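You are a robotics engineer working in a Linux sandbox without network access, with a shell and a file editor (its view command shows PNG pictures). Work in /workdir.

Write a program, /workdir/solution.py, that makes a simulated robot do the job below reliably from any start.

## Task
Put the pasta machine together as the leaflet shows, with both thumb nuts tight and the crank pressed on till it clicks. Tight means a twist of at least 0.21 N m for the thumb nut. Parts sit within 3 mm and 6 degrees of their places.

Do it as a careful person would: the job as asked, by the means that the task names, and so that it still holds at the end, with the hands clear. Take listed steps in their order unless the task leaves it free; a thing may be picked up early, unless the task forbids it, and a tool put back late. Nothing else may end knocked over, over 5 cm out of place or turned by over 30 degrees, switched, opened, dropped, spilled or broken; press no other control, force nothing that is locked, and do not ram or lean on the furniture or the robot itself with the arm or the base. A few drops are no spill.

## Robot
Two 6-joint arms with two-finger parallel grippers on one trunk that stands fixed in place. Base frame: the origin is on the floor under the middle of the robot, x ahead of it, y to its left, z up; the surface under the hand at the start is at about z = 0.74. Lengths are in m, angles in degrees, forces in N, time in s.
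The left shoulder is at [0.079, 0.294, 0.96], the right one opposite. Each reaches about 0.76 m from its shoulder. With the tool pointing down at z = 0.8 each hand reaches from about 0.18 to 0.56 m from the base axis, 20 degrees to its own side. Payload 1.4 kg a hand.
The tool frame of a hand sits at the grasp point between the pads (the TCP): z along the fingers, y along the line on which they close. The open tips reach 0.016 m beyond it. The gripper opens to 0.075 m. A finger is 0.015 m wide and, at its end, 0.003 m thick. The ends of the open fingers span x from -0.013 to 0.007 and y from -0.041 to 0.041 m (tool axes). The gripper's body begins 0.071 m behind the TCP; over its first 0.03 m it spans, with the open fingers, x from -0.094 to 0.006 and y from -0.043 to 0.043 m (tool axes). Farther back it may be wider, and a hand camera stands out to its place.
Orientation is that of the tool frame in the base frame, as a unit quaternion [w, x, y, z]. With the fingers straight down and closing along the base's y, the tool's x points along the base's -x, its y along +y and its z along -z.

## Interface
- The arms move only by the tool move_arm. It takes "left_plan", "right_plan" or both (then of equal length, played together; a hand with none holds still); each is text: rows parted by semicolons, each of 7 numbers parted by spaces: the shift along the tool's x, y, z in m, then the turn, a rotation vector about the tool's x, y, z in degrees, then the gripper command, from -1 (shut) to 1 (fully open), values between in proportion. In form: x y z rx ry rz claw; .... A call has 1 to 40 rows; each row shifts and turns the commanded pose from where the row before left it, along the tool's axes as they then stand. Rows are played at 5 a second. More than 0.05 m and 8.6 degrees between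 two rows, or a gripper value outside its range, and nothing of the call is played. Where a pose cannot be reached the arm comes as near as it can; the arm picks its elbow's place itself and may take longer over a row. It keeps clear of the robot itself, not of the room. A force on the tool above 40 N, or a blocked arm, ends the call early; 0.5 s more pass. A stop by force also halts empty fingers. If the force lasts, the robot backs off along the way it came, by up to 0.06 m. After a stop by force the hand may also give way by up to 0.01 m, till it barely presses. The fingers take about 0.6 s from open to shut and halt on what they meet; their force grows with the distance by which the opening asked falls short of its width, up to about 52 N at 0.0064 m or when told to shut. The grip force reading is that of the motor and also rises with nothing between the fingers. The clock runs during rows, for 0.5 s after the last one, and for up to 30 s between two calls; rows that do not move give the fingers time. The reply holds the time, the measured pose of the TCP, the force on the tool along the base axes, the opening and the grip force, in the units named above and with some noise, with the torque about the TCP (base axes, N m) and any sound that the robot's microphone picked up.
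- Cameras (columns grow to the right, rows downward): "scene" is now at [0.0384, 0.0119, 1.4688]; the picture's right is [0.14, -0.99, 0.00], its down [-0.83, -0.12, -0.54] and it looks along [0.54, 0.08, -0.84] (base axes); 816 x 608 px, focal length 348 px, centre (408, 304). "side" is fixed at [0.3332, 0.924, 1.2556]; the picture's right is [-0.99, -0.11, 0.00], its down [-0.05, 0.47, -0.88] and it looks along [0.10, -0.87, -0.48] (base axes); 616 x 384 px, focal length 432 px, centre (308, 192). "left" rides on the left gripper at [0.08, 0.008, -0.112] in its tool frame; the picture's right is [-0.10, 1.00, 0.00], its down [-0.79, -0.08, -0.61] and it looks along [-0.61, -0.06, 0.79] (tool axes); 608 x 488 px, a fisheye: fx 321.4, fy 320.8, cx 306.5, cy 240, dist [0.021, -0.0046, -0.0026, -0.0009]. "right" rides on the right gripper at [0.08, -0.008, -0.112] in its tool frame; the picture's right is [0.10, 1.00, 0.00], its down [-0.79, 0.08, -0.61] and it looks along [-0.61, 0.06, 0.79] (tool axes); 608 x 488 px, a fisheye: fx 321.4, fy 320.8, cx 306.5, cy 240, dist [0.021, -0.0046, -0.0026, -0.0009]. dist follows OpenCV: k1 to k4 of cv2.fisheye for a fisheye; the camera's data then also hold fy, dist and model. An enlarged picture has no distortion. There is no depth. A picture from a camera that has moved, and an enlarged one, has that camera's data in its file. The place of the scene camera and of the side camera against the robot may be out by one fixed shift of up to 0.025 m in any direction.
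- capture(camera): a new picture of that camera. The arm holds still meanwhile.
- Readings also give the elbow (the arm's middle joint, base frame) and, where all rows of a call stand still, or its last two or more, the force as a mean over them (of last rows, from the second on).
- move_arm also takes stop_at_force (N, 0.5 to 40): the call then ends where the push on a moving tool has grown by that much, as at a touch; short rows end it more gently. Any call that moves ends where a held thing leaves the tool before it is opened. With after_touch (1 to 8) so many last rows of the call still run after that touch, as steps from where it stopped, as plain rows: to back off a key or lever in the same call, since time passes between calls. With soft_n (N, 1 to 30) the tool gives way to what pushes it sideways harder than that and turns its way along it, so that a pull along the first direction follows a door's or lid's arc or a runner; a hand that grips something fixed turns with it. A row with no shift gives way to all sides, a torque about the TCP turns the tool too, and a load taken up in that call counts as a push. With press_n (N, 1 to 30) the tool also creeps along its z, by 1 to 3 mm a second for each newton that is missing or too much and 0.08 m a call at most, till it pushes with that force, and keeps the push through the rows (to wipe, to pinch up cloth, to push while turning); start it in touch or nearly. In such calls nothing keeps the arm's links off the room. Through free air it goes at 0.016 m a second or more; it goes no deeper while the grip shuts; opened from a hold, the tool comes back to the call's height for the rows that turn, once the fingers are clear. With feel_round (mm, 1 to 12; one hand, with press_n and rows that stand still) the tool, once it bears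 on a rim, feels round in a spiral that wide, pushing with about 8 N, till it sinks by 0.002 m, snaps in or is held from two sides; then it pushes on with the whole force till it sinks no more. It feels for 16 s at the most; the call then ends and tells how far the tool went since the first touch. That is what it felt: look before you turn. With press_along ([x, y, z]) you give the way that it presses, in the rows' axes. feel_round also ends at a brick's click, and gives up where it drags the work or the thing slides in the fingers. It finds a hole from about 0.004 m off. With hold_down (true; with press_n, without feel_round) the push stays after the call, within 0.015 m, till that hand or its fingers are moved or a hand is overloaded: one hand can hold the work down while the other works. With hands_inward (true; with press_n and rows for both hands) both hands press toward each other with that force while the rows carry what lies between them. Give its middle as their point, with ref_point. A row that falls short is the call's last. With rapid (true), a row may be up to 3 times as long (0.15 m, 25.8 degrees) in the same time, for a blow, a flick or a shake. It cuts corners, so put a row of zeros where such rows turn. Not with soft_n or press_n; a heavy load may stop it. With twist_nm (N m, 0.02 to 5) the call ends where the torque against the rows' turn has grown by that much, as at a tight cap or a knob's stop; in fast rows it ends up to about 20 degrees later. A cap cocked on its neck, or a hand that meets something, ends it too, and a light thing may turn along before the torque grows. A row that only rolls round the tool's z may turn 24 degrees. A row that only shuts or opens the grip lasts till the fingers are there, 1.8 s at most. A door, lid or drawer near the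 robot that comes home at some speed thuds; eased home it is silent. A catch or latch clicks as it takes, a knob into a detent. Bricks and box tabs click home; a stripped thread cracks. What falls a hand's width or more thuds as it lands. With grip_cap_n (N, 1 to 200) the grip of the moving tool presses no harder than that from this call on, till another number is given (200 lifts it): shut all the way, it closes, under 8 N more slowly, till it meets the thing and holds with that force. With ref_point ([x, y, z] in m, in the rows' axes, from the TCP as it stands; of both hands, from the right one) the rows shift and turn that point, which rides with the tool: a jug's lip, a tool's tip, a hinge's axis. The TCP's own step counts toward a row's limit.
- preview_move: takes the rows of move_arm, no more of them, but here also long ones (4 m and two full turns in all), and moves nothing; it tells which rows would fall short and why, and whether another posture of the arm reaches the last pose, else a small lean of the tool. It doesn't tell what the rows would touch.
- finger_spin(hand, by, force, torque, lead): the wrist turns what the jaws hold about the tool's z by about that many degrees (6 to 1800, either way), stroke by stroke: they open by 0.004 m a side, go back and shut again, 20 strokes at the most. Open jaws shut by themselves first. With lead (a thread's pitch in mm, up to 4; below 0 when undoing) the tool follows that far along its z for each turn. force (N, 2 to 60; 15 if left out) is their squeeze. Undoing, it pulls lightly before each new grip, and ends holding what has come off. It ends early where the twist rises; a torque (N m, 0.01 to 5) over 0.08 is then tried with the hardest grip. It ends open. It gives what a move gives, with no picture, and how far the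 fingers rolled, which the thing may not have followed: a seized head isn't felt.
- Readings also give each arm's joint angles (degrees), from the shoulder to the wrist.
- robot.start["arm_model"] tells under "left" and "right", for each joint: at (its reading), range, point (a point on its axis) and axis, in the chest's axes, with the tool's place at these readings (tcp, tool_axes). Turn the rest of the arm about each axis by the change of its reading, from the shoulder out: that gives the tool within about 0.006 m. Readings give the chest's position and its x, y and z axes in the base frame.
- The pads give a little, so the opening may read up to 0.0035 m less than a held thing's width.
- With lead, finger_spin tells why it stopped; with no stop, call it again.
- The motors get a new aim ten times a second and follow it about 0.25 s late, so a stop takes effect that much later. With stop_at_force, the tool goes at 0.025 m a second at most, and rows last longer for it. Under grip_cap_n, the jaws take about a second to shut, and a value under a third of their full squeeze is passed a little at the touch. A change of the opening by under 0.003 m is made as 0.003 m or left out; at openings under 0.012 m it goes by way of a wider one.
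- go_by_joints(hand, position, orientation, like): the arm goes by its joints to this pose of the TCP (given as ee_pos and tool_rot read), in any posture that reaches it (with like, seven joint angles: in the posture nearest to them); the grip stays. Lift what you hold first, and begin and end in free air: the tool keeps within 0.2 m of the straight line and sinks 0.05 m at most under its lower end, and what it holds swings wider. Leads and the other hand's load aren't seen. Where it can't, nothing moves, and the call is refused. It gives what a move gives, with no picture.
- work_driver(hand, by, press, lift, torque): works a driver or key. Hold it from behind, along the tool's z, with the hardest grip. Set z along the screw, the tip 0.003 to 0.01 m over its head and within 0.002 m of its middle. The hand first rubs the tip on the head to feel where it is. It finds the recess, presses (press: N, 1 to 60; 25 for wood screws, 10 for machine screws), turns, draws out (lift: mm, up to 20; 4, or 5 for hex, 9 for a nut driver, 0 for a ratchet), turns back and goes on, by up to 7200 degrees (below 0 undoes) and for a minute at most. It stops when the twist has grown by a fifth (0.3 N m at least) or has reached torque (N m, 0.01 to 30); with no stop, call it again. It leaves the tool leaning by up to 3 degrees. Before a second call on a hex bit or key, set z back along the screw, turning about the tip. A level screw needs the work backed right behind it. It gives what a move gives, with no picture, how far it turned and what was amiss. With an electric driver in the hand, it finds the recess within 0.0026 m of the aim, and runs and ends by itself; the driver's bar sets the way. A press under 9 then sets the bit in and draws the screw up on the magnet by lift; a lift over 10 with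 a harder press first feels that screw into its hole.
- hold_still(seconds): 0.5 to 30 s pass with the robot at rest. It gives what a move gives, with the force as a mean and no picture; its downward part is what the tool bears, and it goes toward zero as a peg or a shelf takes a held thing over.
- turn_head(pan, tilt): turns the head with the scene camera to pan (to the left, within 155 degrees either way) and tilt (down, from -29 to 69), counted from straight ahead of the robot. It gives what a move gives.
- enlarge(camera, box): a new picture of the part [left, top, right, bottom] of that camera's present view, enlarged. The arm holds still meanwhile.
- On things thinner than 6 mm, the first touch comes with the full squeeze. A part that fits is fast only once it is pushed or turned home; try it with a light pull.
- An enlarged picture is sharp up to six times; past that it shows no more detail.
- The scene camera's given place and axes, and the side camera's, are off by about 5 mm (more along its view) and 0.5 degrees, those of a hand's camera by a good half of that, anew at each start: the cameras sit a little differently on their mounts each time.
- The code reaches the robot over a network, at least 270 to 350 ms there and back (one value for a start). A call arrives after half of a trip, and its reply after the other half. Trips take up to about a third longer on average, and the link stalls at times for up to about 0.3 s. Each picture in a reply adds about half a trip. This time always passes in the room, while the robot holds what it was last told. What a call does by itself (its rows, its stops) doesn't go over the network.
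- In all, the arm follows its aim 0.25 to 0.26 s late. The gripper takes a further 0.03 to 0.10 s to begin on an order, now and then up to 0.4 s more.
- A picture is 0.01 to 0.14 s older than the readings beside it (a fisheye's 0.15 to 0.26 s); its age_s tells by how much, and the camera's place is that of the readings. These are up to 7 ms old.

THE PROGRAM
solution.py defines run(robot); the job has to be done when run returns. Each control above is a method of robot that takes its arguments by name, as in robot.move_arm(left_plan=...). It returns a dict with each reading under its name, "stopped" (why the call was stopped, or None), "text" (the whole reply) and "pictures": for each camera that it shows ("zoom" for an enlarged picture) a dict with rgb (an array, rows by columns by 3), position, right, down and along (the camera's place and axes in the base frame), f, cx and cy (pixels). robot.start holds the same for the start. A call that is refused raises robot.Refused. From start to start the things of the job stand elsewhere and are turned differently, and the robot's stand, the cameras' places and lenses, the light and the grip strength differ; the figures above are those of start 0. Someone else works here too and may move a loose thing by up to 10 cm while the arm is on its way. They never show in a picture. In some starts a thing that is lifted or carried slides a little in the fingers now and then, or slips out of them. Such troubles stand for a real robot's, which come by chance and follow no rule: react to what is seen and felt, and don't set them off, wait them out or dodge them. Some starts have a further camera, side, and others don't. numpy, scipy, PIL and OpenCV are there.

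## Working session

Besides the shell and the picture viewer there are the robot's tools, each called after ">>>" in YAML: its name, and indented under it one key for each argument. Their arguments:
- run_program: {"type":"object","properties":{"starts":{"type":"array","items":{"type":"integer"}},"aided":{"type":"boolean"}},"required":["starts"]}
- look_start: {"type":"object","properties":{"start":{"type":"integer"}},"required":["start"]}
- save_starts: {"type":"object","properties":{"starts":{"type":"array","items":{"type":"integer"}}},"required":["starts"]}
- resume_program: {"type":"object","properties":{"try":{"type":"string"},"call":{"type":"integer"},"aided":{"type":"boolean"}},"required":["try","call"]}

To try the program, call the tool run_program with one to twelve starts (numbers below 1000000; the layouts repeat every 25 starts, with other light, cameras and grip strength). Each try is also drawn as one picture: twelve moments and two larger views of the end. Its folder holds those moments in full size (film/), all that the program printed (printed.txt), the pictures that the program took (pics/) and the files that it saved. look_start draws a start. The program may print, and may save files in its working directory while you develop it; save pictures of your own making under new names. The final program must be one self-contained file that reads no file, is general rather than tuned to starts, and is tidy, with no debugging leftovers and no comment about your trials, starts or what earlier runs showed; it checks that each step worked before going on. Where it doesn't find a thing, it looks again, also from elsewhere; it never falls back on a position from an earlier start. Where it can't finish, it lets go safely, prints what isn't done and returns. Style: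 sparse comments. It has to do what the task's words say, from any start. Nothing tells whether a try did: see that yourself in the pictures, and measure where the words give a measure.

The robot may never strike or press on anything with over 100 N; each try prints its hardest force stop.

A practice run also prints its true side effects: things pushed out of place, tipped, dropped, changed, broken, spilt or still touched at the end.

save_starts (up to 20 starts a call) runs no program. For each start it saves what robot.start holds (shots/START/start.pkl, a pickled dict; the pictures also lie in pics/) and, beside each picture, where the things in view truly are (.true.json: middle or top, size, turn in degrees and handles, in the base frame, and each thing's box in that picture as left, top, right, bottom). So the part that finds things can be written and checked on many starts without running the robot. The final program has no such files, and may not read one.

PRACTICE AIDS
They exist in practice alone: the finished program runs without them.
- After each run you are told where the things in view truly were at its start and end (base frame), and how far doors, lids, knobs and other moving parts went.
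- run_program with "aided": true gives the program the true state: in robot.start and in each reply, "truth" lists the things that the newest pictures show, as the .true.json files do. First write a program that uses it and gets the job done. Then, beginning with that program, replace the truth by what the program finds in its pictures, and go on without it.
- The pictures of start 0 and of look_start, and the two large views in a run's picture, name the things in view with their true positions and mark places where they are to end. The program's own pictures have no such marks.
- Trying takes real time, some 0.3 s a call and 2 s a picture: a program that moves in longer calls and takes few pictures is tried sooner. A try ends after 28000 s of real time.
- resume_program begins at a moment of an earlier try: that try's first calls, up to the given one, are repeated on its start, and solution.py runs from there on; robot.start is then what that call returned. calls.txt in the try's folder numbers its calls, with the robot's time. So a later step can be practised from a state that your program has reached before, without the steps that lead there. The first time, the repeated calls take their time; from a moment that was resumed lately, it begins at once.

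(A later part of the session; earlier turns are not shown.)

```bash
cd /workdir; cat src/40_arm.py; grep -n "evidence\|information" src/*.py dev/*.py | grep -v "^src/20"
```

```text
# ---------------------------------------------------------------- moving and looking

class Trouble(Exception):
    """A move or a check has failed; the step may be tried again."""


class Link:
    def __init__(self, robot):
        self.robot, self.reading, self.clicks = robot, dict(robot.start), 0

    def call(self, control, **arguments):
        try:
            reply = getattr(self.robot, control)(**arguments)
        except self.robot.Refused as refusal:
            raise Trouble(f"{control} was refused: {refusal}") from refusal
        self.clicks += any(sound in str(reply.get("heard")) for sound in ("snap", "click"))
        self.reading.update({key: value for key, value in reply.items() if key != "pictures"})
        return reply

    def picture(self, camera, box=None):
        if box is None:
            return self.call("capture", camera=camera)["pictures"][camera]
        return self.call("enlarge", camera=camera, box=[int(v) for v in box])["pictures"]["zoom"]


class Arm(Linkage):
    """An arm with its calibration: a shift of the base, joint offsets, and the camera's seat on the hand."""

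    SPREAD = np.r_[[0.012] * 3, [1.5] * 3, [4] * 3, [0.0025] * 3, [0.006] * 3]
    PLAY, STICK = 0.15, 0.2

    def __init__(self, link, name):
        super().__init__(link.robot.start, name)
        self.link, self.name = link, name
        self.errors, self.calibrated = np.zeros(15), False
        self.read = self.reading()
        self.command, self.sag, self.way, self.slack = self.read.copy(), np.zeros(6), np.zeros(6), 0.0
        self.lens = View(link.robot.start["pictures"][name])
        self.mount = inv(self.forward(self.read)) @ self.lens.pose
        self.tints, self.claw, self.load = [], 1.0, None

    def value(self, key):
        return np.array(self.link.reading[f"{self.name}_{key}"])

    def reading(self):
        """The joint angles, sharpened by the tool's pose, which is read more finely."""
        q = self.from_listed(self.value("joint angles"))
        T = pose(Rotation.from_quat(np.roll(self.value("tool_rot"), -1)).as_matrix(), self.value("ee_pos"))
        back, weights = inv(self.forward(q)), np.repeat([1e4, 1e3], 3)
        J = np.array([untwist(back @ A) * weights / 0.01 for A in self.forward(q + 0.01 * np.eye(6))]).T
        return q + np.linalg.solve(J.T @ J + np.eye(6) / 0.04 ** 2, J.T @ (untwist(back @ T) * weights))

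    def update(self):
        before, self.read = self.read, self.reading()
        self.slack = float(np.clip(self.slack - (self.read - before)[0], -self.PLAY, self.PLAY))

    @property
    def q(self):
        return self.read + self.slack * np.eye(6)[0]

    @property
    def opening(self):
        return float(self.value("finger_gap"))

    def tool_at(self, q, errors=None):
        errors = self.errors if errors is None else errors
        return shift(errors[:3]) @ self.forward(q + errors[3:9])

    def camera_at(self, q, errors=None):
        errors = self.errors if errors is None else errors
        return self.tool_at(q, errors) @ self.mount @ twist(errors[9:])

    @property
    def pose(self):
        return self.tool_at(self.q)

    def bodies(self, q=None):
        q = self.q if q is None else q
        return [*zip(LINKS, self.chain(q)), (Shape(hand_shape(self.opening).solids + CAMERA), self.tool_at(q))]

    def solve(self, T):
        q, margin = self.inverse(shift(-self.errors[:3]) @ T)
        q = q - self.errors[3:9]
        return q, np.where(margin > -90, self.margin(q), -90)

    def rows(self, commands):
        """The rows that lead through commanded joint angles, each with the angles at its end."""
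        last = self.command
        for q in np.clip(commands, self.low + 0.2, self.high - 0.2):
            for n in itertools.count(1):
                between = np.linspace(last, q, n + 1)
                poses = self.forward(between)
                steps = np.array([untwist(inv(A) @ B) for A, B in zip(poses, poses[1:])])
                steps[:, 3:] = np.degrees(steps[:, 3:])
                if np.all(np.linalg.norm(steps.reshape(-1, 2, 3), axis=2) < (0.045, 8.3)):
                    break
            yield from zip((" ".join(f"{v:.6f}" for v in (*step, self.claw)) for step in steps), between[1:])
            last = q

    def play(self, commands):
        """Plays commanded joint angles, and tells why that was cut short, if it was."""
        rows = list(self.rows(commands))
        for first in range(0, len(rows), 40):
            texts, aims = zip(*rows[first:first + 40])
            give = self.command - self.read
            reply = self.link.call("move_arm", **{f"{self.name}_plan": "; ".join(texts)})
            self.update()
            self.command = aims[-1]
            track(self)  #dev
            stopped = reply["stopped"] or next((key for key in reply if "out of reach" in key), None)
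            if stopped:
                self.command = self.read + (self.sag + self.bearing(self.read) if reply["stopped"] else give)
                self.way = np.zeros(6)
                return stopped
        return None

    def follow(self, path, forces=None):
        """Takes the joints along a path, leading each by its sag, its friction, and the forces to exert on the way."""
        commands, last = [], self.q
        for q, exerted in zip(path, forces or itertools.repeat(())):
            self.way = np.where(np.abs(q - last) > 0.06, np.sign(q - last), self.way)
            commands.append(q + self.sag + self.lead() + self.bearing(q, exerted))
            last = q
        return self.play(commands)

    def bearing(self, q, forces=()):
        if self.load:
            kind = self.load.part.kind
            forces = [*forces, (WEIGHTS[kind.name] * Z, apply(self.load.pose, kind.shape.middle))]
        return sum(self.deflection(q, force, point) for force, point in forces)

    def lead(self):
        return self.way * (self.STICK + self.PLAY * np.eye(6)[0])

    def twist(self):
        """The torque about the roll joint, by how far it trails its command."""
        return float(((self.command - self.read - self.sag - self.lead()) * self.STIFFNESS)[5])

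    def joints(self, poses):
        q, margin = self.solve(np.asarray(poses))
        if np.min(margin) < 0.5:
            raise Trouble(f"out of the {self.name} arm's reach")
        return q

    def straight(self, T, step=0.02, start=None):
        """Joint angles along the straight way to a pose."""
        start = self.pose if start is None else start
        distance, degrees = gap(start, T)
        n = int(max(distance / step, degrees / 7)) + 1
        return self.joints([blend(start, T, (i + 1) / n) for i in range(n)])

    def run(self, path, within=2 * MM, tries=3):
        """Follows a path through free air and corrects the end by the readings."""
        drift = self.sag - np.clip(self.sag, -0.7, 0.7)
        self.sag, self.command = self.sag - drift, self.command - drift
        goal, sag, before = path[-1], self.sag, np.inf
        for _ in range(tries):
            stopped = self.follow(path)
            distance, degrees = gap(self.pose, self.tool_at(goal))
            if stopped or distance > max(0.7 * before, within + 6 * MM):
                self.sag = sag
                self.follow([self.q])
                raise Trouble(f"the {self.name} arm was stopped: {stopped or 'something is in its way'}")
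            miss, before, path = goal - self.q, distance, [goal]
            self.sag = self.sag + np.clip(miss, -3, 3) * np.where(np.abs(miss) > 0.3, 1, 0.7)
            if distance < within and degrees < 0.6 + 300 * within:
                return

    def go(self, T, within=2 * MM, step=0.02, tries=3):
        self.run(self.straight(T, step), within, tries)

    def bear(self, q, force, rows=2):
        """Pushes with the finger tips from a posture."""
        return self.follow([q] * rows, [[(force, TIP)]] * rows)

    def touch(self, T, direction, beyond, step=0.004):
        """Moves to a pose at which something should be met, and aims a little beyond it."""
        return self.follow(self.straight(shift(direction * beyond) @ T, step))

    def set_opening(self, opening):
        self.claw = float(np.clip(2 * opening / FULL_GAP - 1, -1, 1))

    def openings(self):
        """The least and the greatest opening on the way to the one asked for."""
        return sorted([self.opening, self.opening if self.load else (self.claw + 1) / 2 * FULL_GAP])

    def grip(self, opening):
        self.set_opening(opening)
        self.play([self.command])

    def look(self, points=None):
        """A picture from the hand, enlarged round some points, and the hand as it stands in it."""
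        box = None
        if points is not None:
            pixels = self.lens.placed(self.camera_at(self.q)).pixels(points)
            size = np.array(self.lens.image.shape[1::-1])
            middle = np.clip((pixels.min(0) + pixels.max(0)) / 2, 70, size - 70)
            half = np.clip(np.ptp(pixels, axis=0) / 2 + 8, 55, 190)
            box = [*np.maximum(middle - half, 0), *np.minimum(middle + half, size)]
        picture = self.link.picture(self.name, box)
        self.update()
        view = View(picture, 95 * np.median(self.tints, 0), True)
        return view.placed(self.camera_at(self.q)), (hand_shape(self.opening), self.pose)

    def calibrate(self, sights, shape, F):
        """Fits the errors to sights of a shape at pose F: joint angles with its pose as the camera saw it."""
        def residuals(scaled):
            rows = [scaled]
            for q, seen in sights:
                M = self.camera_at(q, scaled * self.SPREAD) @ seen
                rows += [(apply(M, shape.middle) - apply(F, shape.middle)) / (0.8 * MM), logm(M @ inv(F)) / 0.003]
            return np.concatenate(rows)

        best = least_squares(residuals, self.errors / self.SPREAD, loss="soft_l1", f_scale=2.5)
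        self.errors = best.x * self.SPREAD
        return best.fun[15:].reshape(-1, 6)
dev/t_held.py:15:def total(view,shape,f,others): return f.evidence and (f.evidence/(f.support-.25))**2
dev/t_refine.py:8:    print(round(f.support,2),f.evidence,apply(f.pose,sh.middle),heading(f.pose[:3,0]),angle(f.pose[:3,2],Z))
```

```bash
cd /workdir; cat src/65_plan.py; grep -n -i -A7 "crank\|THROW" src/15_parts.py | head -70
```

```text
# ---------------------------------------------------------------- choosing grips

RELAY, STAND_OFF, LIFT = 8.0, 0.06, 0.035


def lean_of(tools):
    return np.degrees(np.arccos(np.clip(-tools[..., 2, 2], -1, 1)))


def reach_costs(arm, tools, away):
    """The cost of tool poses for an arm, which also has to back off from them along the tool and by away."""
    margins, moved = arm.solve(tools)[1], tools.copy()
    moved[..., :3, 3] += away
    for others in (moved, tools @ shift(-0.7 * STAND_OFF * Z)):
        ok = margins > 2
        margins[ok] = np.minimum(margins[ok], arm.solve(others[ok])[1])
    return np.where(margins > 2, 4 * (1 - ramp(margins, 2, 16)) ** 2, np.inf)


def room_costs(room, least):
    return np.where(room > least, 2.5 * (1 - ramp(room, least, least + 5 * MM)) ** 2, np.inf)


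class Options:
    """Ways to hold a part at one pose: tool poses, each with its grip's number and a cost."""

    def __init__(self, kind, M, turns, askew=False):
        self.grips, variants, extras = GRIPS[kind.name], [], []
        square = M @ turns[:, None] @ self.grips.tools @ shift(0.01 * Z)
        for tilt, yaw in itertools.product((0, -10, 10), (0, -12, 12, -24, 24)) if askew else [(0, 0)]:
            tools = square @ turn(X, tilt)
            tools[..., :3, :3] = turn(Z, yaw)[:3, :3] @ tools[..., :3, :3]
            variants.append(tools @ shift(-0.01 * Z))
            extras.append((tilt / 7) ** 2 + (yaw / 10) ** 2)
        tools = np.array(variants)
        variant, turned, index = np.indices(tools.shape[:3])
        costs = self.grips.costs[index] + (lean_of(tools) / 40) ** 2 + np.array(extras)[variant]
        keep = lean_of(tools) < 63
        self.tools, self.index, self.costs, self.parts = tools[keep], index[keep], costs[keep], (M @ turns)[turned[keep]]

    @property
    def widths(self):
        return self.grips.widths[self.index]

    def add(self, costs):
        self.costs = self.costs + costs
        return self.only(np.isfinite(self.costs))

    def only(self, keep):
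        self.tools, self.index, self.costs, self.parts = (a[keep] for a in (self.tools, self.index, self.costs, self.parts))
        return self

    def over(self, floor, shape):
        """Raises the fingers clear of a floor, and keeps the ways in which both still bite on the part."""
        points = extremes(self.tools, self.widths + TAKE_GAP)
        heights = points[..., 2] - floor(points)
        rise = np.maximum(2.5 * MM - heights[:, :8].min(1), 0)
        self.tools[:, 2, 3] += rise
        pads = np.array([(0, side, z * MM, 1) for side in SIDES for z in (13.5, 10, 6)])[None].repeat(len(rise), 0)
        pads[..., 1] *= self.widths[:, None] / 2 - 3 * MM
        pads = pads @ (np.linalg.inv(self.parts) @ self.tools).transpose(0, 2, 1)
        bite = shape.distance(pads[..., :3].reshape(-1, 3)).reshape(-1, 2, 3).min(2).max(1) < 0.3 * MM
        costs = (rise / (2.5 * MM)) ** 2 + room_costs(heights[:, 8:].min(1), 4 * MM)
        return self.add(np.where(bite & (rise < 6 * MM), costs, np.inf))

    def moved(self, M):
        other = copy.copy(self)
        other.tools, other.parts = M @ self.tools, M @ self.parts
        return other

    def rate(self, arms, away):
        self.rated = np.array([self.costs + reach_costs(arm, self.tools, away) for arm in arms])
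        self.holds = np.full((len(arms), len(self.grips.costs)), np.inf)
        for hold, rated in zip(self.holds, self.rated):
            np.minimum.at(hold, self.index, rated)
        return self

    def best(self, hold):
        return int(np.argmin(np.where(self.index == hold[1], self.rated[hold[0]], np.inf)))


def table_options(scene, arms, kind, M, without, askew=False):
    """Ways to take a part that lies at M, or to lay it there."""
    options = Options(kind, M, kind.turns, askew).over(scene.floor, kind.shape)
    options.only(np.any([arm.solve(options.tools)[1] > 2 for arm in arms], 0))
    points = scene.points(apply(M, kind.shape.middle), without)
    for away, back, extra, least in ((0, 0, 0, 1.5), (0, STAND_OFF, 1, 4), (0, 0.6 * STAND_OFF, 0, 3), (LIFT, 0, 0, 1.5)):
        tools, wide = shift(away * Z) @ options.tools @ shift(-back * Z), np.minimum(options.widths + TAKE_GAP + extra, FULL_GAP)
        options.add(room_costs(clearance(tools, options.widths, wide, points), least * MM) / (1 + 2 * bool(away or back)))
    return options.add(scene.shunned(options.tools)).rate(arms, LIFT * Z)


def points_round(bodies, place):
    """Points on bodies that are given in the frame's axes."""
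    return gather([(shape, shift(TABLE_Z * Z) @ M) for shape, M in bodies], place + TABLE_Z * Z, 0.075, 0.27) - TABLE_Z * Z


def seat_options(seat, bodies):
    """Ways to hold a part in its seat among the bodies that are there already, all in the frame's axes."""
    options = Options(seat.kind, seat.pose, seat.turns).over(lambda points: 0, seat.kind.shape)
    options.only(np.abs(options.tools[:, 2, 1]) < 0.55)
    if seat.kind.name == "nut":
        options.add((lean_of(options.tools) / 20) ** 2)
    points = points_round(bodies, seat.pose[:3, 3])
    for away, back in ((0, 0), (seat.entry + 0.014, 0), (0.5 * seat.entry, 0), (0, 0.02), (0, 0.04)):
        tools = shift(away * seat.way) @ options.tools @ shift(-back * Z)
        room = clearance(tools, options.widths, options.widths + FREE_GAP * (not away), points)
        options.add(room_costs(room, 0.5 * MM) / (1 + 5 * bool(away or back)))
    return options


class Pokes:
    """Tool poses, in the frame's axes, at which the shut finger tips push on a point (mm) with some force."""

    def __init__(self, points, force, bodies):
        self.force, way, self.tools = force, unit(force), np.zeros((0, 4, 4))
        turns = np.array([swing(Z, way) @ turn(Z, side) @ turn(Y, lean) @ turn(Z, roll) for lean in range(0, 46, 15)
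                          for side in range(0, 360, 30 if lean else 360) for roll in range(0, 360, 30)])
        tips = TIP + np.clip(4 * way @ turns[:, :3, :3], -1, 1) * (6.5 * MM, 3 * MM, 0)
        for point in np.array(points) * MM:
            tools = shift(point) @ turns @ np.array([shift(-tip) for tip in tips])
            around = points_round(bodies, point)
            room = clearance(shift(-8 * MM * way) @ tools, 0, 0, around)
            free = (room > 6 * MM) & (extremes(tools, 0)[..., 2].min(1) > 0.02)
            self.tools = np.vstack([self.tools, tools[free]])

    def costs(self, arm, frames, step=1):
        """The cost of each tool pose at each pose of the frame; the soft joints must not give too far."""
        tools = frames[:, None] @ self.tools[::step]
        costs = reach_costs(arm, tools, np.zeros(3))
        reached = np.isfinite(costs)
        q = arm.solve(tools[reached])[0]
        give = arm.deflection(q, (frames[:, :3, :3] @ self.force)[np.nonzero(reached)[0]], TIP)
        travel = np.linalg.norm((arm.forward(q + give) - arm.forward(q))[:, :3, 3], axis=1)
        strain = np.maximum(np.abs(give).max(1, initial=0) / 14, travel / 0.095)
        wrists = np.min([STAND[0].distance(M[:, :3, 3]) for M in arm.chain(q)[3:5]], 0)
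        costs[reached] += 3 * strain ** 3 + 9 * (arm.margin(q + give) < 1) + room_costs(wrists, 0.06)
        return costs


class Depots:
    """Places to lay a part down on its way, to change the grip or the hand."""

    def __init__(self, scene, arms, part, avoid=()):
        kind, poses, holds, room = part.kind, [], [], scene.bare_room(part, avoid)
        grid = np.stack(np.meshgrid(*map(np.arange, scene.region.min(0), scene.region.max(0), [0.012] * 2)), -1).reshape(-1, 2)
        grid = grid[room(grid) > 0.016]
        for R in kind.attitudes(15):
            M = lying(kind, R, np.zeros(2), lambda points: -kind.lift)
            options = Options(kind, M, kind.turns).over(lambda points: 0, kind.shape).add(unsteady(kind, R))
            rooms = np.minimum(room(grid[:, None] + apply(M, kind.shape.skin(10 * MM))[:, :2]).min(1), 0.03)
            for _ in range(16 if len(options.costs) else 0):
                if rooms.max(initial=0) < 6 * MM:
                    break
                xy = grid[rooms.argmax()]
                place = shift(*xy, scene.floor(xy))
                poses.append(place @ M)
                holds.append(options.moved(place).rate(arms, LIFT * Z).holds + 0.01 / rooms.max())
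                rooms[np.linalg.norm(grid - xy, axis=1) < 0.065] = 0
        self.scene, self.arms, self.part, self.checked = scene, arms, part, {}
        for other, M in scene.cradles:
            for N in (M, M @ turn(Z, 180)) if other.shape.girth == kind.shape.girth and not overlaps(
                    kind.shape, M, scene.bodies(part)) else ():
                self.checked[len(poses)] = table_options(scene, arms, kind, N, part)
                holds.append(self.checked[len(poses)].holds)
                poses.append(N)
        self.poses, self.holds = poses, np.reshape(holds, (len(poses), len(arms), len(GRIPS[kind.name].costs)))

    def check(self, i):
        """Rates a place anew, with regard to the things round it."""
        options = self.checked[i] = table_options(self.scene, self.arms, self.part.kind, self.poses[i], self.part)
        self.holds[i] = np.maximum(self.holds[i], options.holds + unsteady(self.part.kind, self.poses[i]))

    def spread(self, holds):
        """The costs of holds after each further lay-down."""
        stages = [holds]
        for _ in range(3 if self.poses else 0):
            stages.append(((stages[-1] + self.holds).min((1, 2))[:, None, None] + self.holds).min(0) + RELAY)
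        return np.array(stages)


def unsteady(kind, R):
    """What a way to lie costs because the part may roll off or topple."""
    if kind.round and angle(R[:3, :3] @ kind.axis, Z) % 179 > 1:
        return 12
    return 1.5 * (kind.name == "block" and R[2, 2] > 0.9)


Leg = namedtuple("Leg", "cost hold depot")


def first_leg(scene, arms, part, start, goal):
    """The cheapest way from the holds at the start to those at the goal: its first hold, and where that ends."""
    direct = start + goal
    if direct.min() < RELAY + 3:
        return Leg(direct.min(), np.unravel_index(direct.argmin(), direct.shape), None)
    depots = Depots(scene, arms, part)
    while True:
        stages = depots.spread(goal)
        totals = stages + start
        count, *hold = np.unravel_index(totals.argmin(), totals.shape)
        chain, held = [], tuple(hold)
        for stage in stages[:count][::-1] if np.isfinite(totals.min()) else ():
            onward = depots.holds + stage
            chain.append(int(np.argmin(onward.min((1, 2)) + depots.holds[:, held[0], held[1]])))
            held = np.unravel_index(onward[chain[-1]].argmin(), stage.shape)
        unchecked = set(chain) - set(depots.checked)
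        if not unchecked:
            return Leg(totals.min(), tuple(hold), depots.checked[chain[0]] if chain else None)
        for i in unchecked:
            depots.check(i)


def leg_aside(scene, arms, part, start, goal, avoid):
    """The cheapest way to lay a part down away from some places, if possible so that it can go on to its goal."""
    depots = Depots(scene, arms, part, avoid)
    while depots.poses:
        onward = np.minimum((depots.holds + depots.spread(goal).min(0)).min((1, 2)), 40)
        totals = depots.holds + start + onward[:, None, None]
        i, *hold = np.unravel_index(totals.argmin(), totals.shape)
        if i in depots.checked or not np.isfinite(totals.min()):
            return Leg(totals.min(), tuple(hold), depots.checked.get(i))
        depots.check(i)
    return Leg(np.inf, None, None)
5:PLATE_TOP, STUD_TOP, LOW_AXLE, HIGH_AXLE, THROW = 132.5, 166, 79.8, 110.4, 52.2
6-
7-
8-def frame_shape():
9-    solids = [Box((-115, 115), (-93.5, 93.5), (0, 12), RED, 2), Box((-30.3, 60.3), (-90.7, -74.5), (12, 12.2), WHITE, 0)]
10-    for x in PLATES:
11-        xs = (x - 6, x + 6)
12-        solids += [Box(xs, MID_Y + np.array([-60, 60]), (11, 73.3), RED, 0.6),
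--
50:    "crank": Shape([Rod(0, (0, 0), (0, 20.9), 10.9, STEEL), bore(0, (0, 0), (0, 2), 7.9),
51:                    Box((20.9, 25.3), (-11, 11), (-THROW - 2, 2), STEEL, 0.5),
52:                    Box((20.9, 25.3), (-3, 3), (-THROW - 10, 10), STEEL, 0.5),
53:                    *(Rod(0, (3 * s, z), (20.9, 25.3), 8, STEEL) for z in (2, -THROW - 2) for s in SIDES),
54:                    Rod(0, (0, -THROW), (25.3, 30.3), (7.6, 10.7), BLACK, (False, False)),
55:                    Rod(0, (0, -THROW), (30.3, 64.8), 10.7, BLACK, (False, False)),
56:                    Rod(0, (0, -THROW), (64.8, 68.8), (10.7, 7.6), BLACK, (False, True))]),
57-    "mat": Shape([Box((-170, 170), (-135, 135), (0, 9), MAT, 1)], 1),
58-    "leaflet": Shape([Box((0, 3), (-210, 210), (0, 300), WHITE)], 2),
59-    "stand": Shape([Box((-80, 162), (-432, 432), (795, 859), OTHER), Rod(2, (0, 0), (600, 795), 75, OTHER)], berth=9),
60-}
61-
62-
63-class Kind:
--
69:        self.girth = np.sort(self.shape.hi - self.shape.lo)[1 if name != "crank" else 0]
70-        self.lift = 4.8 * MM * ("roller" in name) + 8 * MM * (name == "feed table")
71:        self.least = 0.19 if "roller" in name or name == "crank" else 0.27
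72-        self.turns = [turn(axis, 360 * i / order) for i in range(order)]
73-        if flips is not None:
74-            self.turns += [turn(flips, 180) @ S for S in self.turns]
75-        self.turns = np.array(self.turns)
76-
77-    def attitudes(self, step):
78-        """The distinct ways to lie on a table, turned about the vertical by steps."""
--
111:    Kind("crank", STEEL, [turn(X, 90), turn(X, -90)]),
112-    Kind("block", BRASS, [UPRIGHT, turn(Y, 90), turn(X, 90), turn(X, 180)], Z, 2),
113-    Kind("gear", CREAM, [UPRIGHT, turn(Y, 90)], X, 24, Z),
114-    Kind("nut", STEEL, [UPRIGHT, turn(X, 90), turn(X, 180)], Z, 24),
115-)}
116-WEIGHTS = {"guard": 1.0, "grooved roller": 2.0, "feed table": 0.5, "drive roller": 2.0, "smooth roller": 2.0,
117:           "keeper": 0.5, "crank": 0.5, "block": 0.3, "gear": 0.1, "nut": 0.2}
```

```bash
cd /workdir; ls runs | tail -40 | tr '\n' ' '; for r in 034 035 036 037; do echo "== $r"; grep -v SEE runs/${r}_start0/log.txt | cut -c1-170 | head -32; done; ls dev
```

```text
015_start4 016_start0 016_start4 017_start0 018_start0 019_start0 020_start0 021_start0 022_start0 023_start0 024_start0 025_start0 026_start0 027_start0 028_start0 029_start0 030_start0 031_start0 032_start0 033_start0 034_start0 035_start0 036_start0 037_start0 038_start26 038_start27 038_start28 038_start29 038_start30 038_start31 038_start32 038_start33 039_start35 039_start36 039_start37 039_start39 039_start40 039_start42 039_start45 039_start47 == 034
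927 push 4 None 9.12 [0.00 1.18 4.21] [0.21 1.15 0.77] [8.21 -1.25 2.87] 20.60 ()
928 push 8 None 6.75 [0.00 1.69 4.36] [0.72 1.42 0.93] [6.94 3.37 2.05] 20.60 ()
929 push 12 None 5.08 [0.00 1.80 4.04] [0.79 1.61 0.51] [12.85 1.17 0.50] 20.70 ()
930 push 16 None 2.60 [0.00 2.70 3.96] [0.85 1.68 -0.30] [16.76 -0.56 -0.27] 20.90 ()
931 push 20 None -0.39 [0.00 3.79 4.31] [0.89 2.27 -0.77] [16.28 2.64 0.53] 21.10 ()
932 push 24 stopped in row 3 (right hand): the arm was blocked; the commanded pose is now the measured one 9.61 [0.00 0.81 0.99] [1.32 -0.15 1.53] [-0.17 -1.19 -2.50] 20.
933 push 28 stopped in row 7 (right hand): the arm was blocked; the commanded pose is now the measured one -19.81 [0.00 14.71 4.43] [3.16 6.78 -0.77] [-2.09 3.78 0.98] 21
936 -15.16
936 MARK end t=1762 real=198 cpu=15
936 mem 186
== 035
925 push 8 None 3.65 [0.00 -0.46 1.76] None [0.00 0.00 0.00]
926 push 10 None 2.88 [0.00 -0.13 1.59] None [0.00 0.00 0.00]
927 push 12 None 2.33 [0.00 0.07 1.63] None [0.00 0.00 0.00]
928 push 13 None 1.80 [0.00 0.43 1.86] None [0.00 0.00 0.00]
929 push 14 None 1.52 [0.00 0.51 1.93] None [0.00 0.00 0.00]
930 push 15 None 1.00 [0.00 0.72 2.00] None [0.00 0.00 0.00]
931 push 16 None 0.31 [0.00 1.14 2.16] None [0.00 0.00 0.00]
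932 push 17 None -1.12 [0.00 1.87 1.80] None [0.00 0.00 0.00]
933 push 18 None -1.78 [0.00 2.31 1.61] None [0.00 0.00 0.00]
934 push 19 stopped in row 2 (right hand): the arm was blocked; the commanded pose is now the measured one 17.52 [0.00 -2.90 -3.17] None [0.00 0.00 0.00]
935 push 20 None -6.61 [0.00 3.80 0.20] snap [0.00 0.00 0.00]
943 view tip 1.01 0.20
948 view tip 2.50 0.20
953 MARK end t=1784 real=89 cpu=3
953 mem 190
== 036
931 view tip 1.68 0.20
934 view tip 2.50 0.20
937 MARK end t=1762 real=29 cpu=3
937 mem 188
== 037
898 plan crank [0.47 -0.32 0.76] 1.59 (1 9) False
903 at grip [-0.16 0.82 0.80] [0.81 0.14 0.01 -0.55 0.05 0.84]
904 gripped 20.60 21.00 [-0.32 1.32 1.68]
905 lifted 20.60 [0.72 -0.57 0.47 -0.74 0.04 0.72] [-3.50 0.00 -2.20]
905 MARK taken t=1698 real=18 cpu=7
914 hover 28.50 [0.00 -1.27 -0.01] [0.98 0.63 -1.22 -1.85 0.59 1.27]
915 MARK hover t=1714 real=52 cpu=17
916 peck 0 20.50 12.50 -> 29.14 [0.00 0.00 0.00] [0.00 -1.90 -3.04] [-0.84 -2.90 0.20]
917 peck 1 29.14 22.14 -> 28.36 [0.00 0.37 -0.41] [0.00 -1.14 -2.71] [0.21 -1.08 0.44]
918 peck 2 28.36 21.36 -> 28.65 [0.00 -0.77 0.07] [0.00 -3.27 -2.03] [-0.93 -1.59 0.07]
919 peck 3 28.65 21.65 -> 27.99 [0.00 0.76 0.58] [0.00 -0.06 -0.95] [-0.56 -1.36 0.37]
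921 peck 4 27.44 20.44 -> 28.71 [-0.00 -0.19 -1.08] [0.00 1.74 -2.30] [0.02 -1.49 0.29]
922 peck 5 28.71 21.71 -> 28.81 [0.00 -0.66 1.04] [0.00 1.21 0.91] [0.35 -1.18 0.10]
923 peck 6 28.81 21.81 -> 27.64 [0.00 1.30 -0.35] [0.00 0.26 1.11] [-0.76 -1.32 0.23]
924 peck 7 27.64 20.64 -> 28.63 [-0.00 -1.29 -0.67] [0.00 0.44 -3.15] [-0.49 -1.60 -0.07]
926 peck 8 29.85 22.85 -> 19.10 [0.00 0.53 1.46] [0.00 3.04 5.21] [1.51 0.33 -0.14]
927 peck 8 19.10 1.10 -> 11.54 [0.00 0.53 1.46] [0.00 3.16 5.11] [1.09 -1.47 -0.20]
928 peck 9 11.54 4.54 -> 10.83 [0.00 0.63 -1.53] [0.00 1.62 4.63] [0.54 -0.92 -0.12]
929 home? 10.97 [0.00 2.75 4.49]
933 MARK crank t=1762 real=224 cpu=32
945 brace left 0.50 None [-0.12 1.01 -3.41] [0.90 -0.70 11.30]
946 brace left 1 None [-0.29 1.33 -4.98] [0.50 -1.30 19.60]
947 press 6 None [-7.11 -0.62 2.63] 0 [-0.32 1.14 -2.51] [1.36 0.70 -0.80 -1.87 -1.45 1.27]
948 press 9 None [-7.32 0.09 3.55] 0 [0.22 -1.19 -0.89] [1.30 0.44 -0.59 -2.52 -1.54 1.75]
949 press 12 None [-8.13 0.24 3.37] 0 [4.21 0.53 -0.50] [1.71 0.57 -0.91 -2.54 -1.88 1.51]
950 press 15 None [-8.49 0.34 3.53] 0 [4.89 0.31 0.10] [2.24 0.47 -1.19 -3.17 -2.34 1.73]
951 press 18 None [-8.98 0.31 3.26] 0 [9.11 0.44 0.40] [2.74 0.30 -1.49 -3.71 -2.70 1.81]
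952 press 21 None [-9.43 0.29 3.43] 0 [11.68 -0.62 -0.30] [3.26 0.20 -1.77 -4.32 -3.14 1.91]
953 press 24 None [-9.99 0.44 3.68] 0 [14.32 -1.14 -0.29] [3.76 0.09 -2.06 -4.78 -3.56 2.04]
954 press 27 None [-10.58 0.59 3.75] 0 [16.10 -0.44 -0.20] [4.26 -0.04 -2.35 -5.31 -3.91 2.01]
955 press 30 None [-11.84 0.81 4.23] 1 [18.90 -0.09 -2.10] [4.68 -0.16 -2.71 -5.32 -4.14 1.82]
963 MARK end t=1824 real=359 cpu=38
__pycache__
armerr.py
backlash.py
base0.py
bench.py
build.py
cams.py
colours.py
ed.py
exp0.py
fakesim.py
fit3.py
fit4.py
fit_crank.py
fit_finger.py
fit_frame.py
fit_frame2.py
fit_guard.py
fit_last.py
fitparts.py
harness.py
lg.sh
lib.py
m1.py
m2.py
m3.py
maps.py
models.py
mont.py
old_vision.py
peek.py
plot.py
rect.py
see.py
shapefit.py
stats.py
t_bench.py
t_crop.py
t_grips.py
t_held.py
t_parts.py
t_plan.py
t_refine.py
t_scene.py
t_spot.py
t_stand.py
track.pkl
```

```bash
cd /workdir; cat src/00_math.py | grep -n "^def \|^[A-Z]" ; cat src/35_hand.py | sed -n 30,70p; cat src/67_stand.py | sed -n 1,75p; cat dev/lib.py | grep -n "^def "
```

```text
13:MM = 0.001
14:X, Y, Z = np.eye(3)
15:CUBE = np.array(list(itertools.product((-1, 1), repeat=3)))
16:TABLE_Z = 0.74
17:MAT_Z = 0.749
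22:def unit(v):
27:def norm(v):
31:def expm(w):
35:def logm(R):
39:def pose(R=np.eye(3), p=(0, 0, 0)):
45:def shift(*p):
49:def turn(axis, degrees, about=np.zeros(3)):
54:def inv(M):
58:def apply(M, points):
62:def twist(v):
66:def untwist(M):
70:def angle(a, b):
74:def gap(A, B):
79:def swing(a, b):
87:def blend(A, B, t):
91:def heading(v):
95:def wrap(degrees):
99:def ramp(v, low, high):

    def __init__(self, solids, grain, reach):
        shape = Shape(solids)
        self.lo, self.grain = shape.lo - reach, grain
        grid = np.stack(np.meshgrid(*map(np.arange, self.lo, shape.hi + reach, [grain] * 3), indexing="ij"), -1)
        self.table = np.float32([shape.distance(layer.reshape(-1, 3)).reshape(layer.shape[:2]) for layer in grid])

    def __call__(self, *coordinates):
        index = [np.clip((c - lo) / self.grain + 0.5, 0, n - 1).astype(np.int32)
                 for c, lo, n in zip(coordinates, self.lo.tolist(), self.table.shape)]
        return self.table[tuple(index)]


FINGER_FIELD, BODY_FIELD = Field(finger(0), MM, 30 * MM), Field(PALM + CAMERA, 3 * MM, 40 * MM)


def in_tool(tools, points):
    tools, points = np.float32(tools), np.float32(points)
    return tools[:, :3, :3].transpose(0, 2, 1) @ (points.T[None] - tools[:, :3, 3:])


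def clearance(tools, narrow, wide, points):
    """How near the points come to the hand at each tool pose, with its opening between narrow and wide."""
    room = np.full(len(tools), 0.03)
    narrow, wide = (np.broadcast_to(np.float32(v) / 2, len(tools))[:, None] for v in (narrow, wide))
    for i in range(0, len(tools) if len(points) else 0, 40):
        part = slice(i, i + 40)
        x, y, z = in_tool(tools[part], points).transpose(1, 0, 2)
        out = np.abs(y) - np.clip(np.abs(y), narrow[part], wide[part])
        room[part] = np.minimum(FINGER_FIELD(x, out, z).min(1), BODY_FIELD(x, y, z).min(1) - 3 * MM)
    return room


def extremes(tools, wide):
    """The hand's outermost points at each tool pose; the first eight are the finger tips'."""
    tips = np.array([(x, s * y, z, s) for z, back, thick in (FINGER_SECTIONS[0], FINGER_SECTIONS[3])
                     for x in (back, 6.5) for y in (0, thick) for s in SIDES])
    rest = np.vstack([Shape([solid]).corners for solid in (PALM[0], PALM[2], CAMERA[0])])
    local = np.vstack([tips[:, :3] * MM, rest]) + np.multiply.outer(
        np.broadcast_to(wide, len(tools)) / 2, np.outer(np.r_[tips[:, 3], np.zeros(len(rest))], Y))
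    return local @ tools[:, :3, :3].transpose(0, 2, 1) + tools[:, None, :3, 3]
# ---------------------------------------------------------------- where the frame should stand

def rated_steps():
    """The leaflet's steps, each seat with the ways to hold its part when all parts before it are in."""
    steps, bodies = leaflet_steps(), [(FRAME, UPRIGHT)]
    for step in steps:
        for seat in step:
            seat.options = seat_options(seat, bodies + [(s.kind.shape, s.pose) for s in step if s is not seat])
        bodies += [(seat.kind.shape, seat.pose) for seat in step]
    return steps


MACHINE = [(FRAME, UPRIGHT), *((seat.kind.shape, seat.pose) for step in leaflet_steps() for seat in step)]
PRESSES = Pokes([(124.3, SLOTS[1], LOW_AXLE)], -32 * X, MACHINE)
BRACES = Pokes([(x, y, 156) for x in PLATES for y in SLOTS], -22 * Z, MACHINE)


def pressing_costs(arms, frames):
    """For each pose of the frame and each arm, the cost of pressing the crank on while the other arm holds it down."""
    presses = np.array([PRESSES.costs(arm, frames, len(PRESSES.tools) // 70).min(1) for arm in arms])
    braces = np.array([BRACES.costs(arm, frames, len(BRACES.tools) // 40).min(1) for arm in arms])
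    return np.minimum(presses, 60) + np.minimum(braces[::-1], 10)


def takings(scene, arms, part):
    return table_options(scene, arms, part.kind, part.pose, part, not part.kind.round)


def standing_costs(scene, arms, seats, poses):
    """How well each pose of the frame suits the seats that are still empty."""
    total, parts = pressing_costs(arms, poses).min(0), scene.loose()
    bare = copy.copy(scene)
    bare.frame = None
    for part in parts:
        local = np.einsum("nji,nj->ni", poses[:, :3, :3], part.middle - poses[:, :3, 3])
        tall = Box((-57, 87), (-78, 85), (-9, 170), RED).distance(local)
        total += 12 * (1 - ramp(tall, 0.04, 0.11)) ** 2
    for seat in seats:
        part, options = next((p for p in parts if p.kind is seat.kind), None), seat.options
        supply = np.full((len(arms), len(options.grips.costs)), RELAY + (15 if seat.kind.round else 3))
        if part:
            parts.remove(part)
            supply = np.minimum(supply, takings(bare, arms, part).holds)
        best = np.full(len(poses), 100.0)
        for arm, offered in zip(arms, supply):
            costs = options.costs + offered[options.index]
            order = np.argsort(costs)
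            unlike = np.unique(np.round(options.tools[order, :3, 0:3:2] * 4).reshape(-1, 6), axis=0, return_index=True)[1]
            few = order[np.sort(unlike)[:36]]
            tools, away = poses[:, None] @ options.tools[few], poses[:, None, :3, :3] @ seat.run_up
            rated = costs[few] + reach_costs(arm, tools, away)
            reached = np.isfinite(rated)
            for (shape, M), (centre, radius) in itertools.product(scene.fixtures, BALLS):
                places = ((tools @ np.r_[centre, 1])[..., :3] + away)[reached]
                rated[reached] += room_costs(shape.distance(apply(inv(M), places)) - radius, 0.02)
            best = np.minimum(best, rated.min(1))
        total += best
    return total


class Slides:
    """A grid of poses for the frame on the table, and the cheapest way to slide it to each."""

    STEP, TURN, SIZE, HOME = 15 * MM, 15, (27, 17, 24), (20, 8, 0)
    HOLDS = np.array([G for x in PLATES for G, _, _ in grips_at((x, MID_Y, 113), X, 12, (0, -22, 22), {0: 0}, both=True)])

    def __init__(self, scene, arms):
        self.scene, self.arms = scene, arms
        cells = np.indices(self.SIZE).reshape(3, -1).T
        self.poses, n = self.pose_at(cells), len(cells)
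        self.home = np.ravel_multi_index(self.HOME, self.SIZE)
        self.obstacles = self.outlines()
        self.room = self.room_at(self.poses)
        free = np.flatnonzero(self.room > min(6 * MM, self.room[self.home] - 2 * MM))
        tight = 4 * (1 - ramp(self.room, 0, 0.022)) ** 2
2:def note(*a,**k): pass
7:def load(p): return pickle.load(open(p,'rb'))
8:def truth(s):
15:def true_frame(s):
17:def draw(view,items,k=1,others=(),gamma=1,box=None):
24:def closeup(view,sh,M,w=400,others=(),gamma=.7,pad=.15):
28:def mosaic(s):
39:def _kind(n): return KINDS[n]
40:def _shape(n): return SHAPES[n]
42:def _red_shape(s):
47:def sheet(files,cols=2,w=1000,h=520):
53:def fake(n):
57:def _view(d,shape):
60:def rundir(k): return k if '/' in str(k) else sorted(glob.glob(f'/workdir/runs/{k}*'))[0]
61:def seen(run,n,name=''):
64:def pic(run,n):
66:def filepic(f):
68:def _copy(s):
72:def tracks(run):
78:def refresh(job):
89:def remount(job,step):
96:def restitch(run,n,scene):
106:def job_at(run,n):
```

```bash
cd /workdir; cat src/70_moves.py
```

```text
# ---------------------------------------------------------------- getting about


class Mover:
    """Both arms in the scene: free ways, parking, and calibration on the frame."""

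    def __init__(self, robot):
        self.link, self.scene = Link(robot), Scene()
        self.arms = [Arm(self.link, "left"), Arm(self.link, "right")]
        self.pan = robot.start["head pan, tilt"][0]

    def surroundings(self, arm, place, others=(), **spacing):
        held = [arm.load.part] if arm.load else []
        return np.vstack([self.scene.points(place, *held, **spacing), gather(others, place, 0, 1.2), [(0, 0, 9)]])

    def rooms(self, arm, path, points, openings=None):
        """How far the forearm, the hand and its load keep from things along a path."""
        tools, frames, tree, openings = arm.tool_at(path), arm.chain(path), cKDTree(points), openings or arm.openings()
        room = np.min([tree.query((frames[i] @ np.r_[centre, 1])[:, :3])[0] - r for i, centre, r in BULGES], 0)
        points = points[np.all(np.abs(points - tools[:, :3, 3].mean(0)) < np.ptp(tools[:, :3, 3], axis=0) + 0.25, axis=1)]
        room = np.minimum(room, clearance(tools, *openings, points))
        lowest = extremes(tools, openings[1])[..., 2].min(1)
        if arm.load:
            shape, poses = arm.load.part.kind.shape, tools @ arm.load.pose
            for i, M in enumerate(poses):
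                near = points[np.linalg.norm(points - apply(M, shape.middle), axis=1) < shape.size / 2 + 0.03]
                room[i] = min(room[i], shape.distance(apply(inv(M), near)).min(initial=1))
                lowest[i] = min(lowest[i], apply(M, shape.skin(10 * MM))[:, 2].min())
        return np.minimum(room, lowest - MAT_Z)

    def leeway(self, arm, T, way, points, openings=None):
        """Postures along a straight way from a tool pose, as far as the arm reaches and comes no nearer to things."""
        path, margins = arm.solve(np.array([shift(way * t) @ T for t in np.linspace(0, 1, int(norm(way) / 0.01) + 2)]))
        rooms = self.rooms(arm, path, points, openings)
        good = (margins > min(2, margins[0] - 0.3)) & (rooms > np.minimum(np.maximum.accumulate(rooms), 6 * MM) - 2.5 * MM)
        count = max(np.cumprod(good & (margins > 0.6)).sum(), 1)
        return path[:count], rooms[:count]

    def backed(self, arm, T, way, opening):
        """The posture for a tool pose that is moved along a way as far as may be."""
        arm.joints(T)
        return self.leeway(arm, T, way, self.surroundings(arm, T[:3, 3]), [opening] * 2)[0][-1]

    def withdraw(self, arm, way, within=8 * MM):
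        path = self.leeway(arm, arm.pose, way, self.surroundings(arm, arm.pose[:3, 3]), [arm.opening] * 2)[0]
        arm.run(path[1:] if len(path) > 1 else [arm.q], within)

    def way_out(self, arm, q, wanted, others):
        """A straight way from a posture to where the hand has room, and the room at both its ends."""
        T = arm.tool_at(q)
        points = self.surroundings(arm, T[:3, 3], others, far=0.45)
        best, rooms = q[None], self.rooms(arm, q[None], points)
        sideways = spin(2, np.arange(0, 360, 45))[:, :3, 0]
        for way in unit([Z, -T[:3, 2], Z - T[:3, 2], *(sideways + 1.5 * Z), *(sideways + 0.2 * Z)]):
            if rooms[-1] > wanted - 3 * MM:
                break
            path, found = self.leeway(arm, T, 0.12 * way, points)
            end = np.minimum(found, wanted).argmax() + 1
            if found[end - 1] > rooms[-1] + 2 * MM:
                best, rooms = path[:end], found[:end]
        return best, rooms[0], rooms[-1]

    def move(self, arm, goal, within, others=()):
        """Goes by joints: straight out of and into tight places, and raised as far as it takes to pass over things."""
        wanted, best = 0.024 if arm.calibrated else 0.028, (-np.inf, None)
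        (out, _, leaving), (back, there, arriving) = (self.way_out(arm, q, wanted, others) for q in (arm.q, goal))
        if there < 0:
            raise Trouble(f"no room for the {arm.name} arm")
        ends, points = np.array([out[-1], back[-1]]), self.surroundings(arm, arm.base, others, near=0, far=1.2)
        for rises in sorted(itertools.product((0, 4, 9, 15, 23, 33), repeat=2), key=lambda r: sum(r) + max(r) / 9):
            knots = [ends[0], *(np.clip(q + rise * np.array([0, -1, 0, 1, 0, 0]), arm.low + 3, arm.high - 3) if rise else q
                                for q, rise in zip(ends, rises)), ends[1]]
            path = np.vstack([np.linspace(a, b, int(np.abs((b - a) * [3, 3, 2, 1.2, 1, 1]).max() / 6) + 2)[1:]
                              for a, b in zip(knots, knots[1:])])
            offs = np.linalg.norm(arm.tool_at(path)[:, None, :3, 3] - arm.tool_at(ends)[:, :3, 3], axis=2)
            needed = np.minimum(wanted, (np.array([leaving, arriving]) - 3 * MM + 0.15 * offs).min(1))
            spare = (self.rooms(arm, path, points) - needed).min()
            if spare > best[0]:
                best = (spare, [knots[i] for i in (1, 2) if rises[i - 1]])
            if spare > 0:
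                break
        note("way", arm.name, len(out), leaving / MM, len(back), there / MM, arriving / MM, best[0] / MM, len(best[1]))  #dev
        if best[0] < -0.01:
            raise Trouble(f"no free way for the {arm.name} arm")
        corners = [*out[1:][-1:], *(q for knot in best[1] for q in (knot, knot))]
        arm.run([*out[1:], *corners, back[-1]], within if len(back) == 1 else max(within, 6 * MM))
        if len(back) > 1:
            arm.run(back[-2::-1], within)

    def travel(self, arm, goal, within=6 * MM):
        for other in self.arms:
            if other is not arm:
                self.park(other)
        self.move(arm, goal, within)

    def park(self, arm, bearing=95, fold=(0, 12, 76)):
        goal = np.clip([self.pan + (bearing if arm.name == "left" else -bearing), *fold, 0, 0], arm.low + 6, arm.high - 6)
        if np.abs(goal - arm.q).max() > 8:
            self.move(arm, goal, 0.03)

    def overview(self, take):
        """A picture from the head, and the arms in it; an arm that hides the mats is moved and painted out."""
        for arm in self.arms:
            self.park(arm)
        picture, shown = take(), []
        view = View(picture)
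        centre = np.mean(self.scene.mats, 0)[:3, 3] if self.scene.mats else view.on_plane(view.centre, MAT_Z)[0]
        grid = np.stack(np.meshgrid(np.linspace(-0.17, 0.17, 12), np.linspace(-0.46, 0.46, 30), [0]), -1).reshape(-1, 3)
        eye = view.pose[:3, 3]
        rays = unit(centre + apply(turn(Z, self.pan), grid) - eye)
        for arm in self.arms:
            if np.mean(trace(arm.bodies(), eye, rays)[3] >= 0) < 0.08:
                shown += arm.bodies()
                continue
            hidden = covered(view, arm.bodies()) > 0
            self.park(arm, -60, (27, -25, 72))
            second = take()["rgb"]
            hidden &= covered(view, arm.bodies()) == 0
            gain = np.median(((picture["rgb"][::8, ::8] + 1.0) / (second[::8, ::8] + 1.0)).reshape(-1, 3), 0)
            picture = {**picture, "rgb": np.where(hidden[..., None], np.uint8(np.clip(second * gain, 0, 255)), picture["rgb"])}
        return picture, shown

    def survey(self):
        if self.scene.frame is None:
            self.find_bench()
        corners = np.c_[np.tile(self.scene.region, (2, 1)), np.repeat([TABLE_Z, TABLE_Z + 0.1], 4)]
        picture, arms = self.overview(lambda: stitch(self.link, corners))
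        self.scene.read(View(picture, self.scene.white), arms)

    def locate_frame(self):
        scene = self.scene
        for arm in self.arms:
            self.park(arm)
        view = View(self.link.picture("scene"), scene.white).placed(scene.eye)
        pixels = view.pixels(padded(FRAME, scene.frame, 0.06))
        box = np.clip([*pixels.min(0), *pixels.max(0)], 0, np.tile(view.image.shape[1::-1], 2))
        view = View(self.link.picture("scene", box), scene.white).placed(scene.eye)
        scene.sight_frame(view)
        show("located", view, [(FRAME, scene.frame)], [], scene.frame[:2, 3] / MM, heading(scene.frame[:3, 0]))  #dev

    def find_bench(self):
        first, tilt = self.link.reading["head pan, tilt"]
        for pan in (0, 0, -20, 20, -45, 45):
            if pan:
                self.link.call("turn_head", pan=first + pan, tilt=tilt)
            self.pan, self.scene = first + pan, Scene()
            if self.scene.find_bench(self.overview(lambda: self.link.picture("scene"))[0]):
                self.pan = heading(self.scene.bench[:3, 0])
                return
        raise Trouble("the frame and the mats were not found")

    def views(self, arm, middle, count):
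        """Postures, as unlike each other as may be, from which the hand's camera sees a point."""
        random, n = np.random.default_rng(len(self.scene.failures)), 6000
        toward = unit(np.c_[random.uniform(-1.3, 1.3, (n, 2)), -np.ones(n)])
        distances = random.uniform(0.23, 0.42, n)
        right = unit(np.cross(random.normal(size=(n, 3)), toward))
        cameras = np.tile(np.eye(4), (n, 1, 1))
        cameras[:, :3] = np.stack([right, np.cross(toward, right), toward, middle - toward * distances[:, None]], -1)
        tools = cameras @ spin(0, random.uniform(-28, -12, n)) @ spin(1, random.uniform(-15, 15, n)) @ inv(arm.mount)
        q, margins = arm.solve(tools)
        good = (margins > 12) & (extremes(tools, FULL_GAP)[..., 2].min(1) > TABLE_Z + 0.21) & (lean_of(tools) < 60)
        good &= trace(self.scene.bodies() if count == 1 else [], middle, -toward)[3] < 0
        good[good] = clearance(tools[good], FULL_GAP, FULL_GAP, gather(self.scene.fixtures, middle, 0, 0.6)) > 0.025
        q, chosen = q[good], []
        near = np.exp(-8 * distances[good])
        for _ in range(count if len(q) >= count else 0):
            apart = [np.linalg.norm((q - other) * [2, 1.5, 1.5, 1, 1.3, 0.6], axis=1) for other in chosen]
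            chosen.append(q[np.argmax(near * (np.min(apart, 0) if apart else 1 / (9 + lean_of(tools[good]))))])
        return chosen[:1] + sorted(chosen[1:], key=lambda q: q[5])

    def hunt(self, kind):
        """Looks for a part with the hands' cameras, first where the head's view is blocked."""
        scene, eye, spots = self.scene, self.scene.eye[:3, 3], []
        corner, across, along = scene.region[0], scene.region[1] - scene.region[0], scene.region[3] - scene.region[0]
        for u, v in itertools.product(*(np.linspace(0.07, norm(side) - 0.07, int(norm(side) / 0.17) + 1) for side in (across, along))):
            spot = np.r_[corner + u * unit(across) + v * unit(along), MAT_Z + 0.01]
            ring = np.c_[circle(spot, 0.06), np.full(24, spot[2])]
            hidden = np.mean(trace(scene.bodies(), eye, unit(ring - eye))[3] >= 0)
            spots.append((norm(spot[:2] - scene.region.mean(0)) / 2 - hidden - (scene.floor(spot) > TABLE_Z) / 2, spot))
        scene.phantoms, doubtful = [], []
        for _, spot in sorted(spots, key=lambda entry: entry[0]):
            arms = sorted(self.arms, key=lambda arm: norm(arm.base - spot))
            for arm, q in itertools.islice(((arm, q) for arm in arms for q in self.views(arm, spot, 1)), 1):
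                arm.claw = 1.0
                self.travel(arm, q, 0.02)
                view, hand = arm.look(spot + 0.12 * CUBE * (1, 1, 0.2))
                found = scene.collect(view, kind, 1, circle(spot, 0.14), [hand], least=kind.least)
                show("hunt", view, [part.body for part in found], [hand], kind.name, spot, [part.merit for part in found])  #dev
                if found and found[0].merit > kind.least + 0.08:
                    return
                doubtful += [scene.parts.pop() for _ in found]
        if not doubtful:
            raise Trouble(f"no {kind.name} was found")
        scene.parts.append(max(doubtful, key=lambda part: part.merit))

    def sight(self, arm, view, hand, reach):
        """The frame's pose as a picture from the hand shows it."""
        scene = self.scene
        others = [hand, *(part.body for part in scene.parts if norm(part.middle - scene.frame[:3, 3]) < 0.3)]
        spread = np.repeat([reach / MM, reach / MM / 5], 3)
        found = refine(view, FRAME, scene.frame, spread, others, reach, max(reach / 9, 1.5 * MM))
        return fit(view, FRAME, found.pose, spread, others, MM, anchor=scene.frame) if reach > 0.012 else found

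    def calibrate(self, arm):
        scene, sights, arm.errors = self.scene, [], np.zeros(15)
        arm.tints = arm.tints or [scene.white / scene.white[1]]
        for q in self.views(arm, apply(scene.frame, FRAME.middle), 8):
            self.travel(arm, q, 0.02)
            self.link.call("hold_still", seconds=0.5)
            view, hand = arm.look(apply(scene.frame, FRAME.corners))
            found = self.sight(arm, view, hand, 0.045 if len(sights) < 4 else 0.015)
            show("cal", view, [(FRAME, found.pose)], [hand], found.support, gap(found.pose, scene.frame))  #dev
            if found.support > 0.4:
                sights.append((arm.q, inv(view.pose) @ found.pose))
                misses = arm.calibrate(sights, FRAME, scene.frame)
        arm.calibrated = len(sights) >= 5 and np.median(np.linalg.norm(misses, axis=1)) < 4
        note("calibrated", arm.name, len(sights), arm.errors[:3] / MM, arm.errors[3:9], arm.errors[9:] / MM, sights and np.linalg.norm(misses, axis=1))  #dev
        if not arm.calibrated:
            scene.failures.append(arm.pose)
            raise Trouble(f"the {arm.name} hand's camera does not agree with the head's")

    def balance(self, arm, view, others):
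        """Sets a picture's white by the mats in it, and keeps their tint for the hand's other pictures."""
        size = view.image.shape[1::-1]
        pixels = np.stack(np.meshgrid(*(np.linspace(8, n - 8, 24) for n in size)), -1).reshape(-1, 2)
        seen = view.shows(pixels) & (self.scene.floor(view.on_plane(pixels, MAT_Z), 0.012) > TABLE_Z)
        seen &= trace(others, view.pose[:3, 3], view.rays(pixels))[3] < 0
        if seen.sum() > 100:
            view.white = np.median(view.colours(pixels[seen]), 0) + 1
            arm.tints.append(view.white / view.white[1])
```

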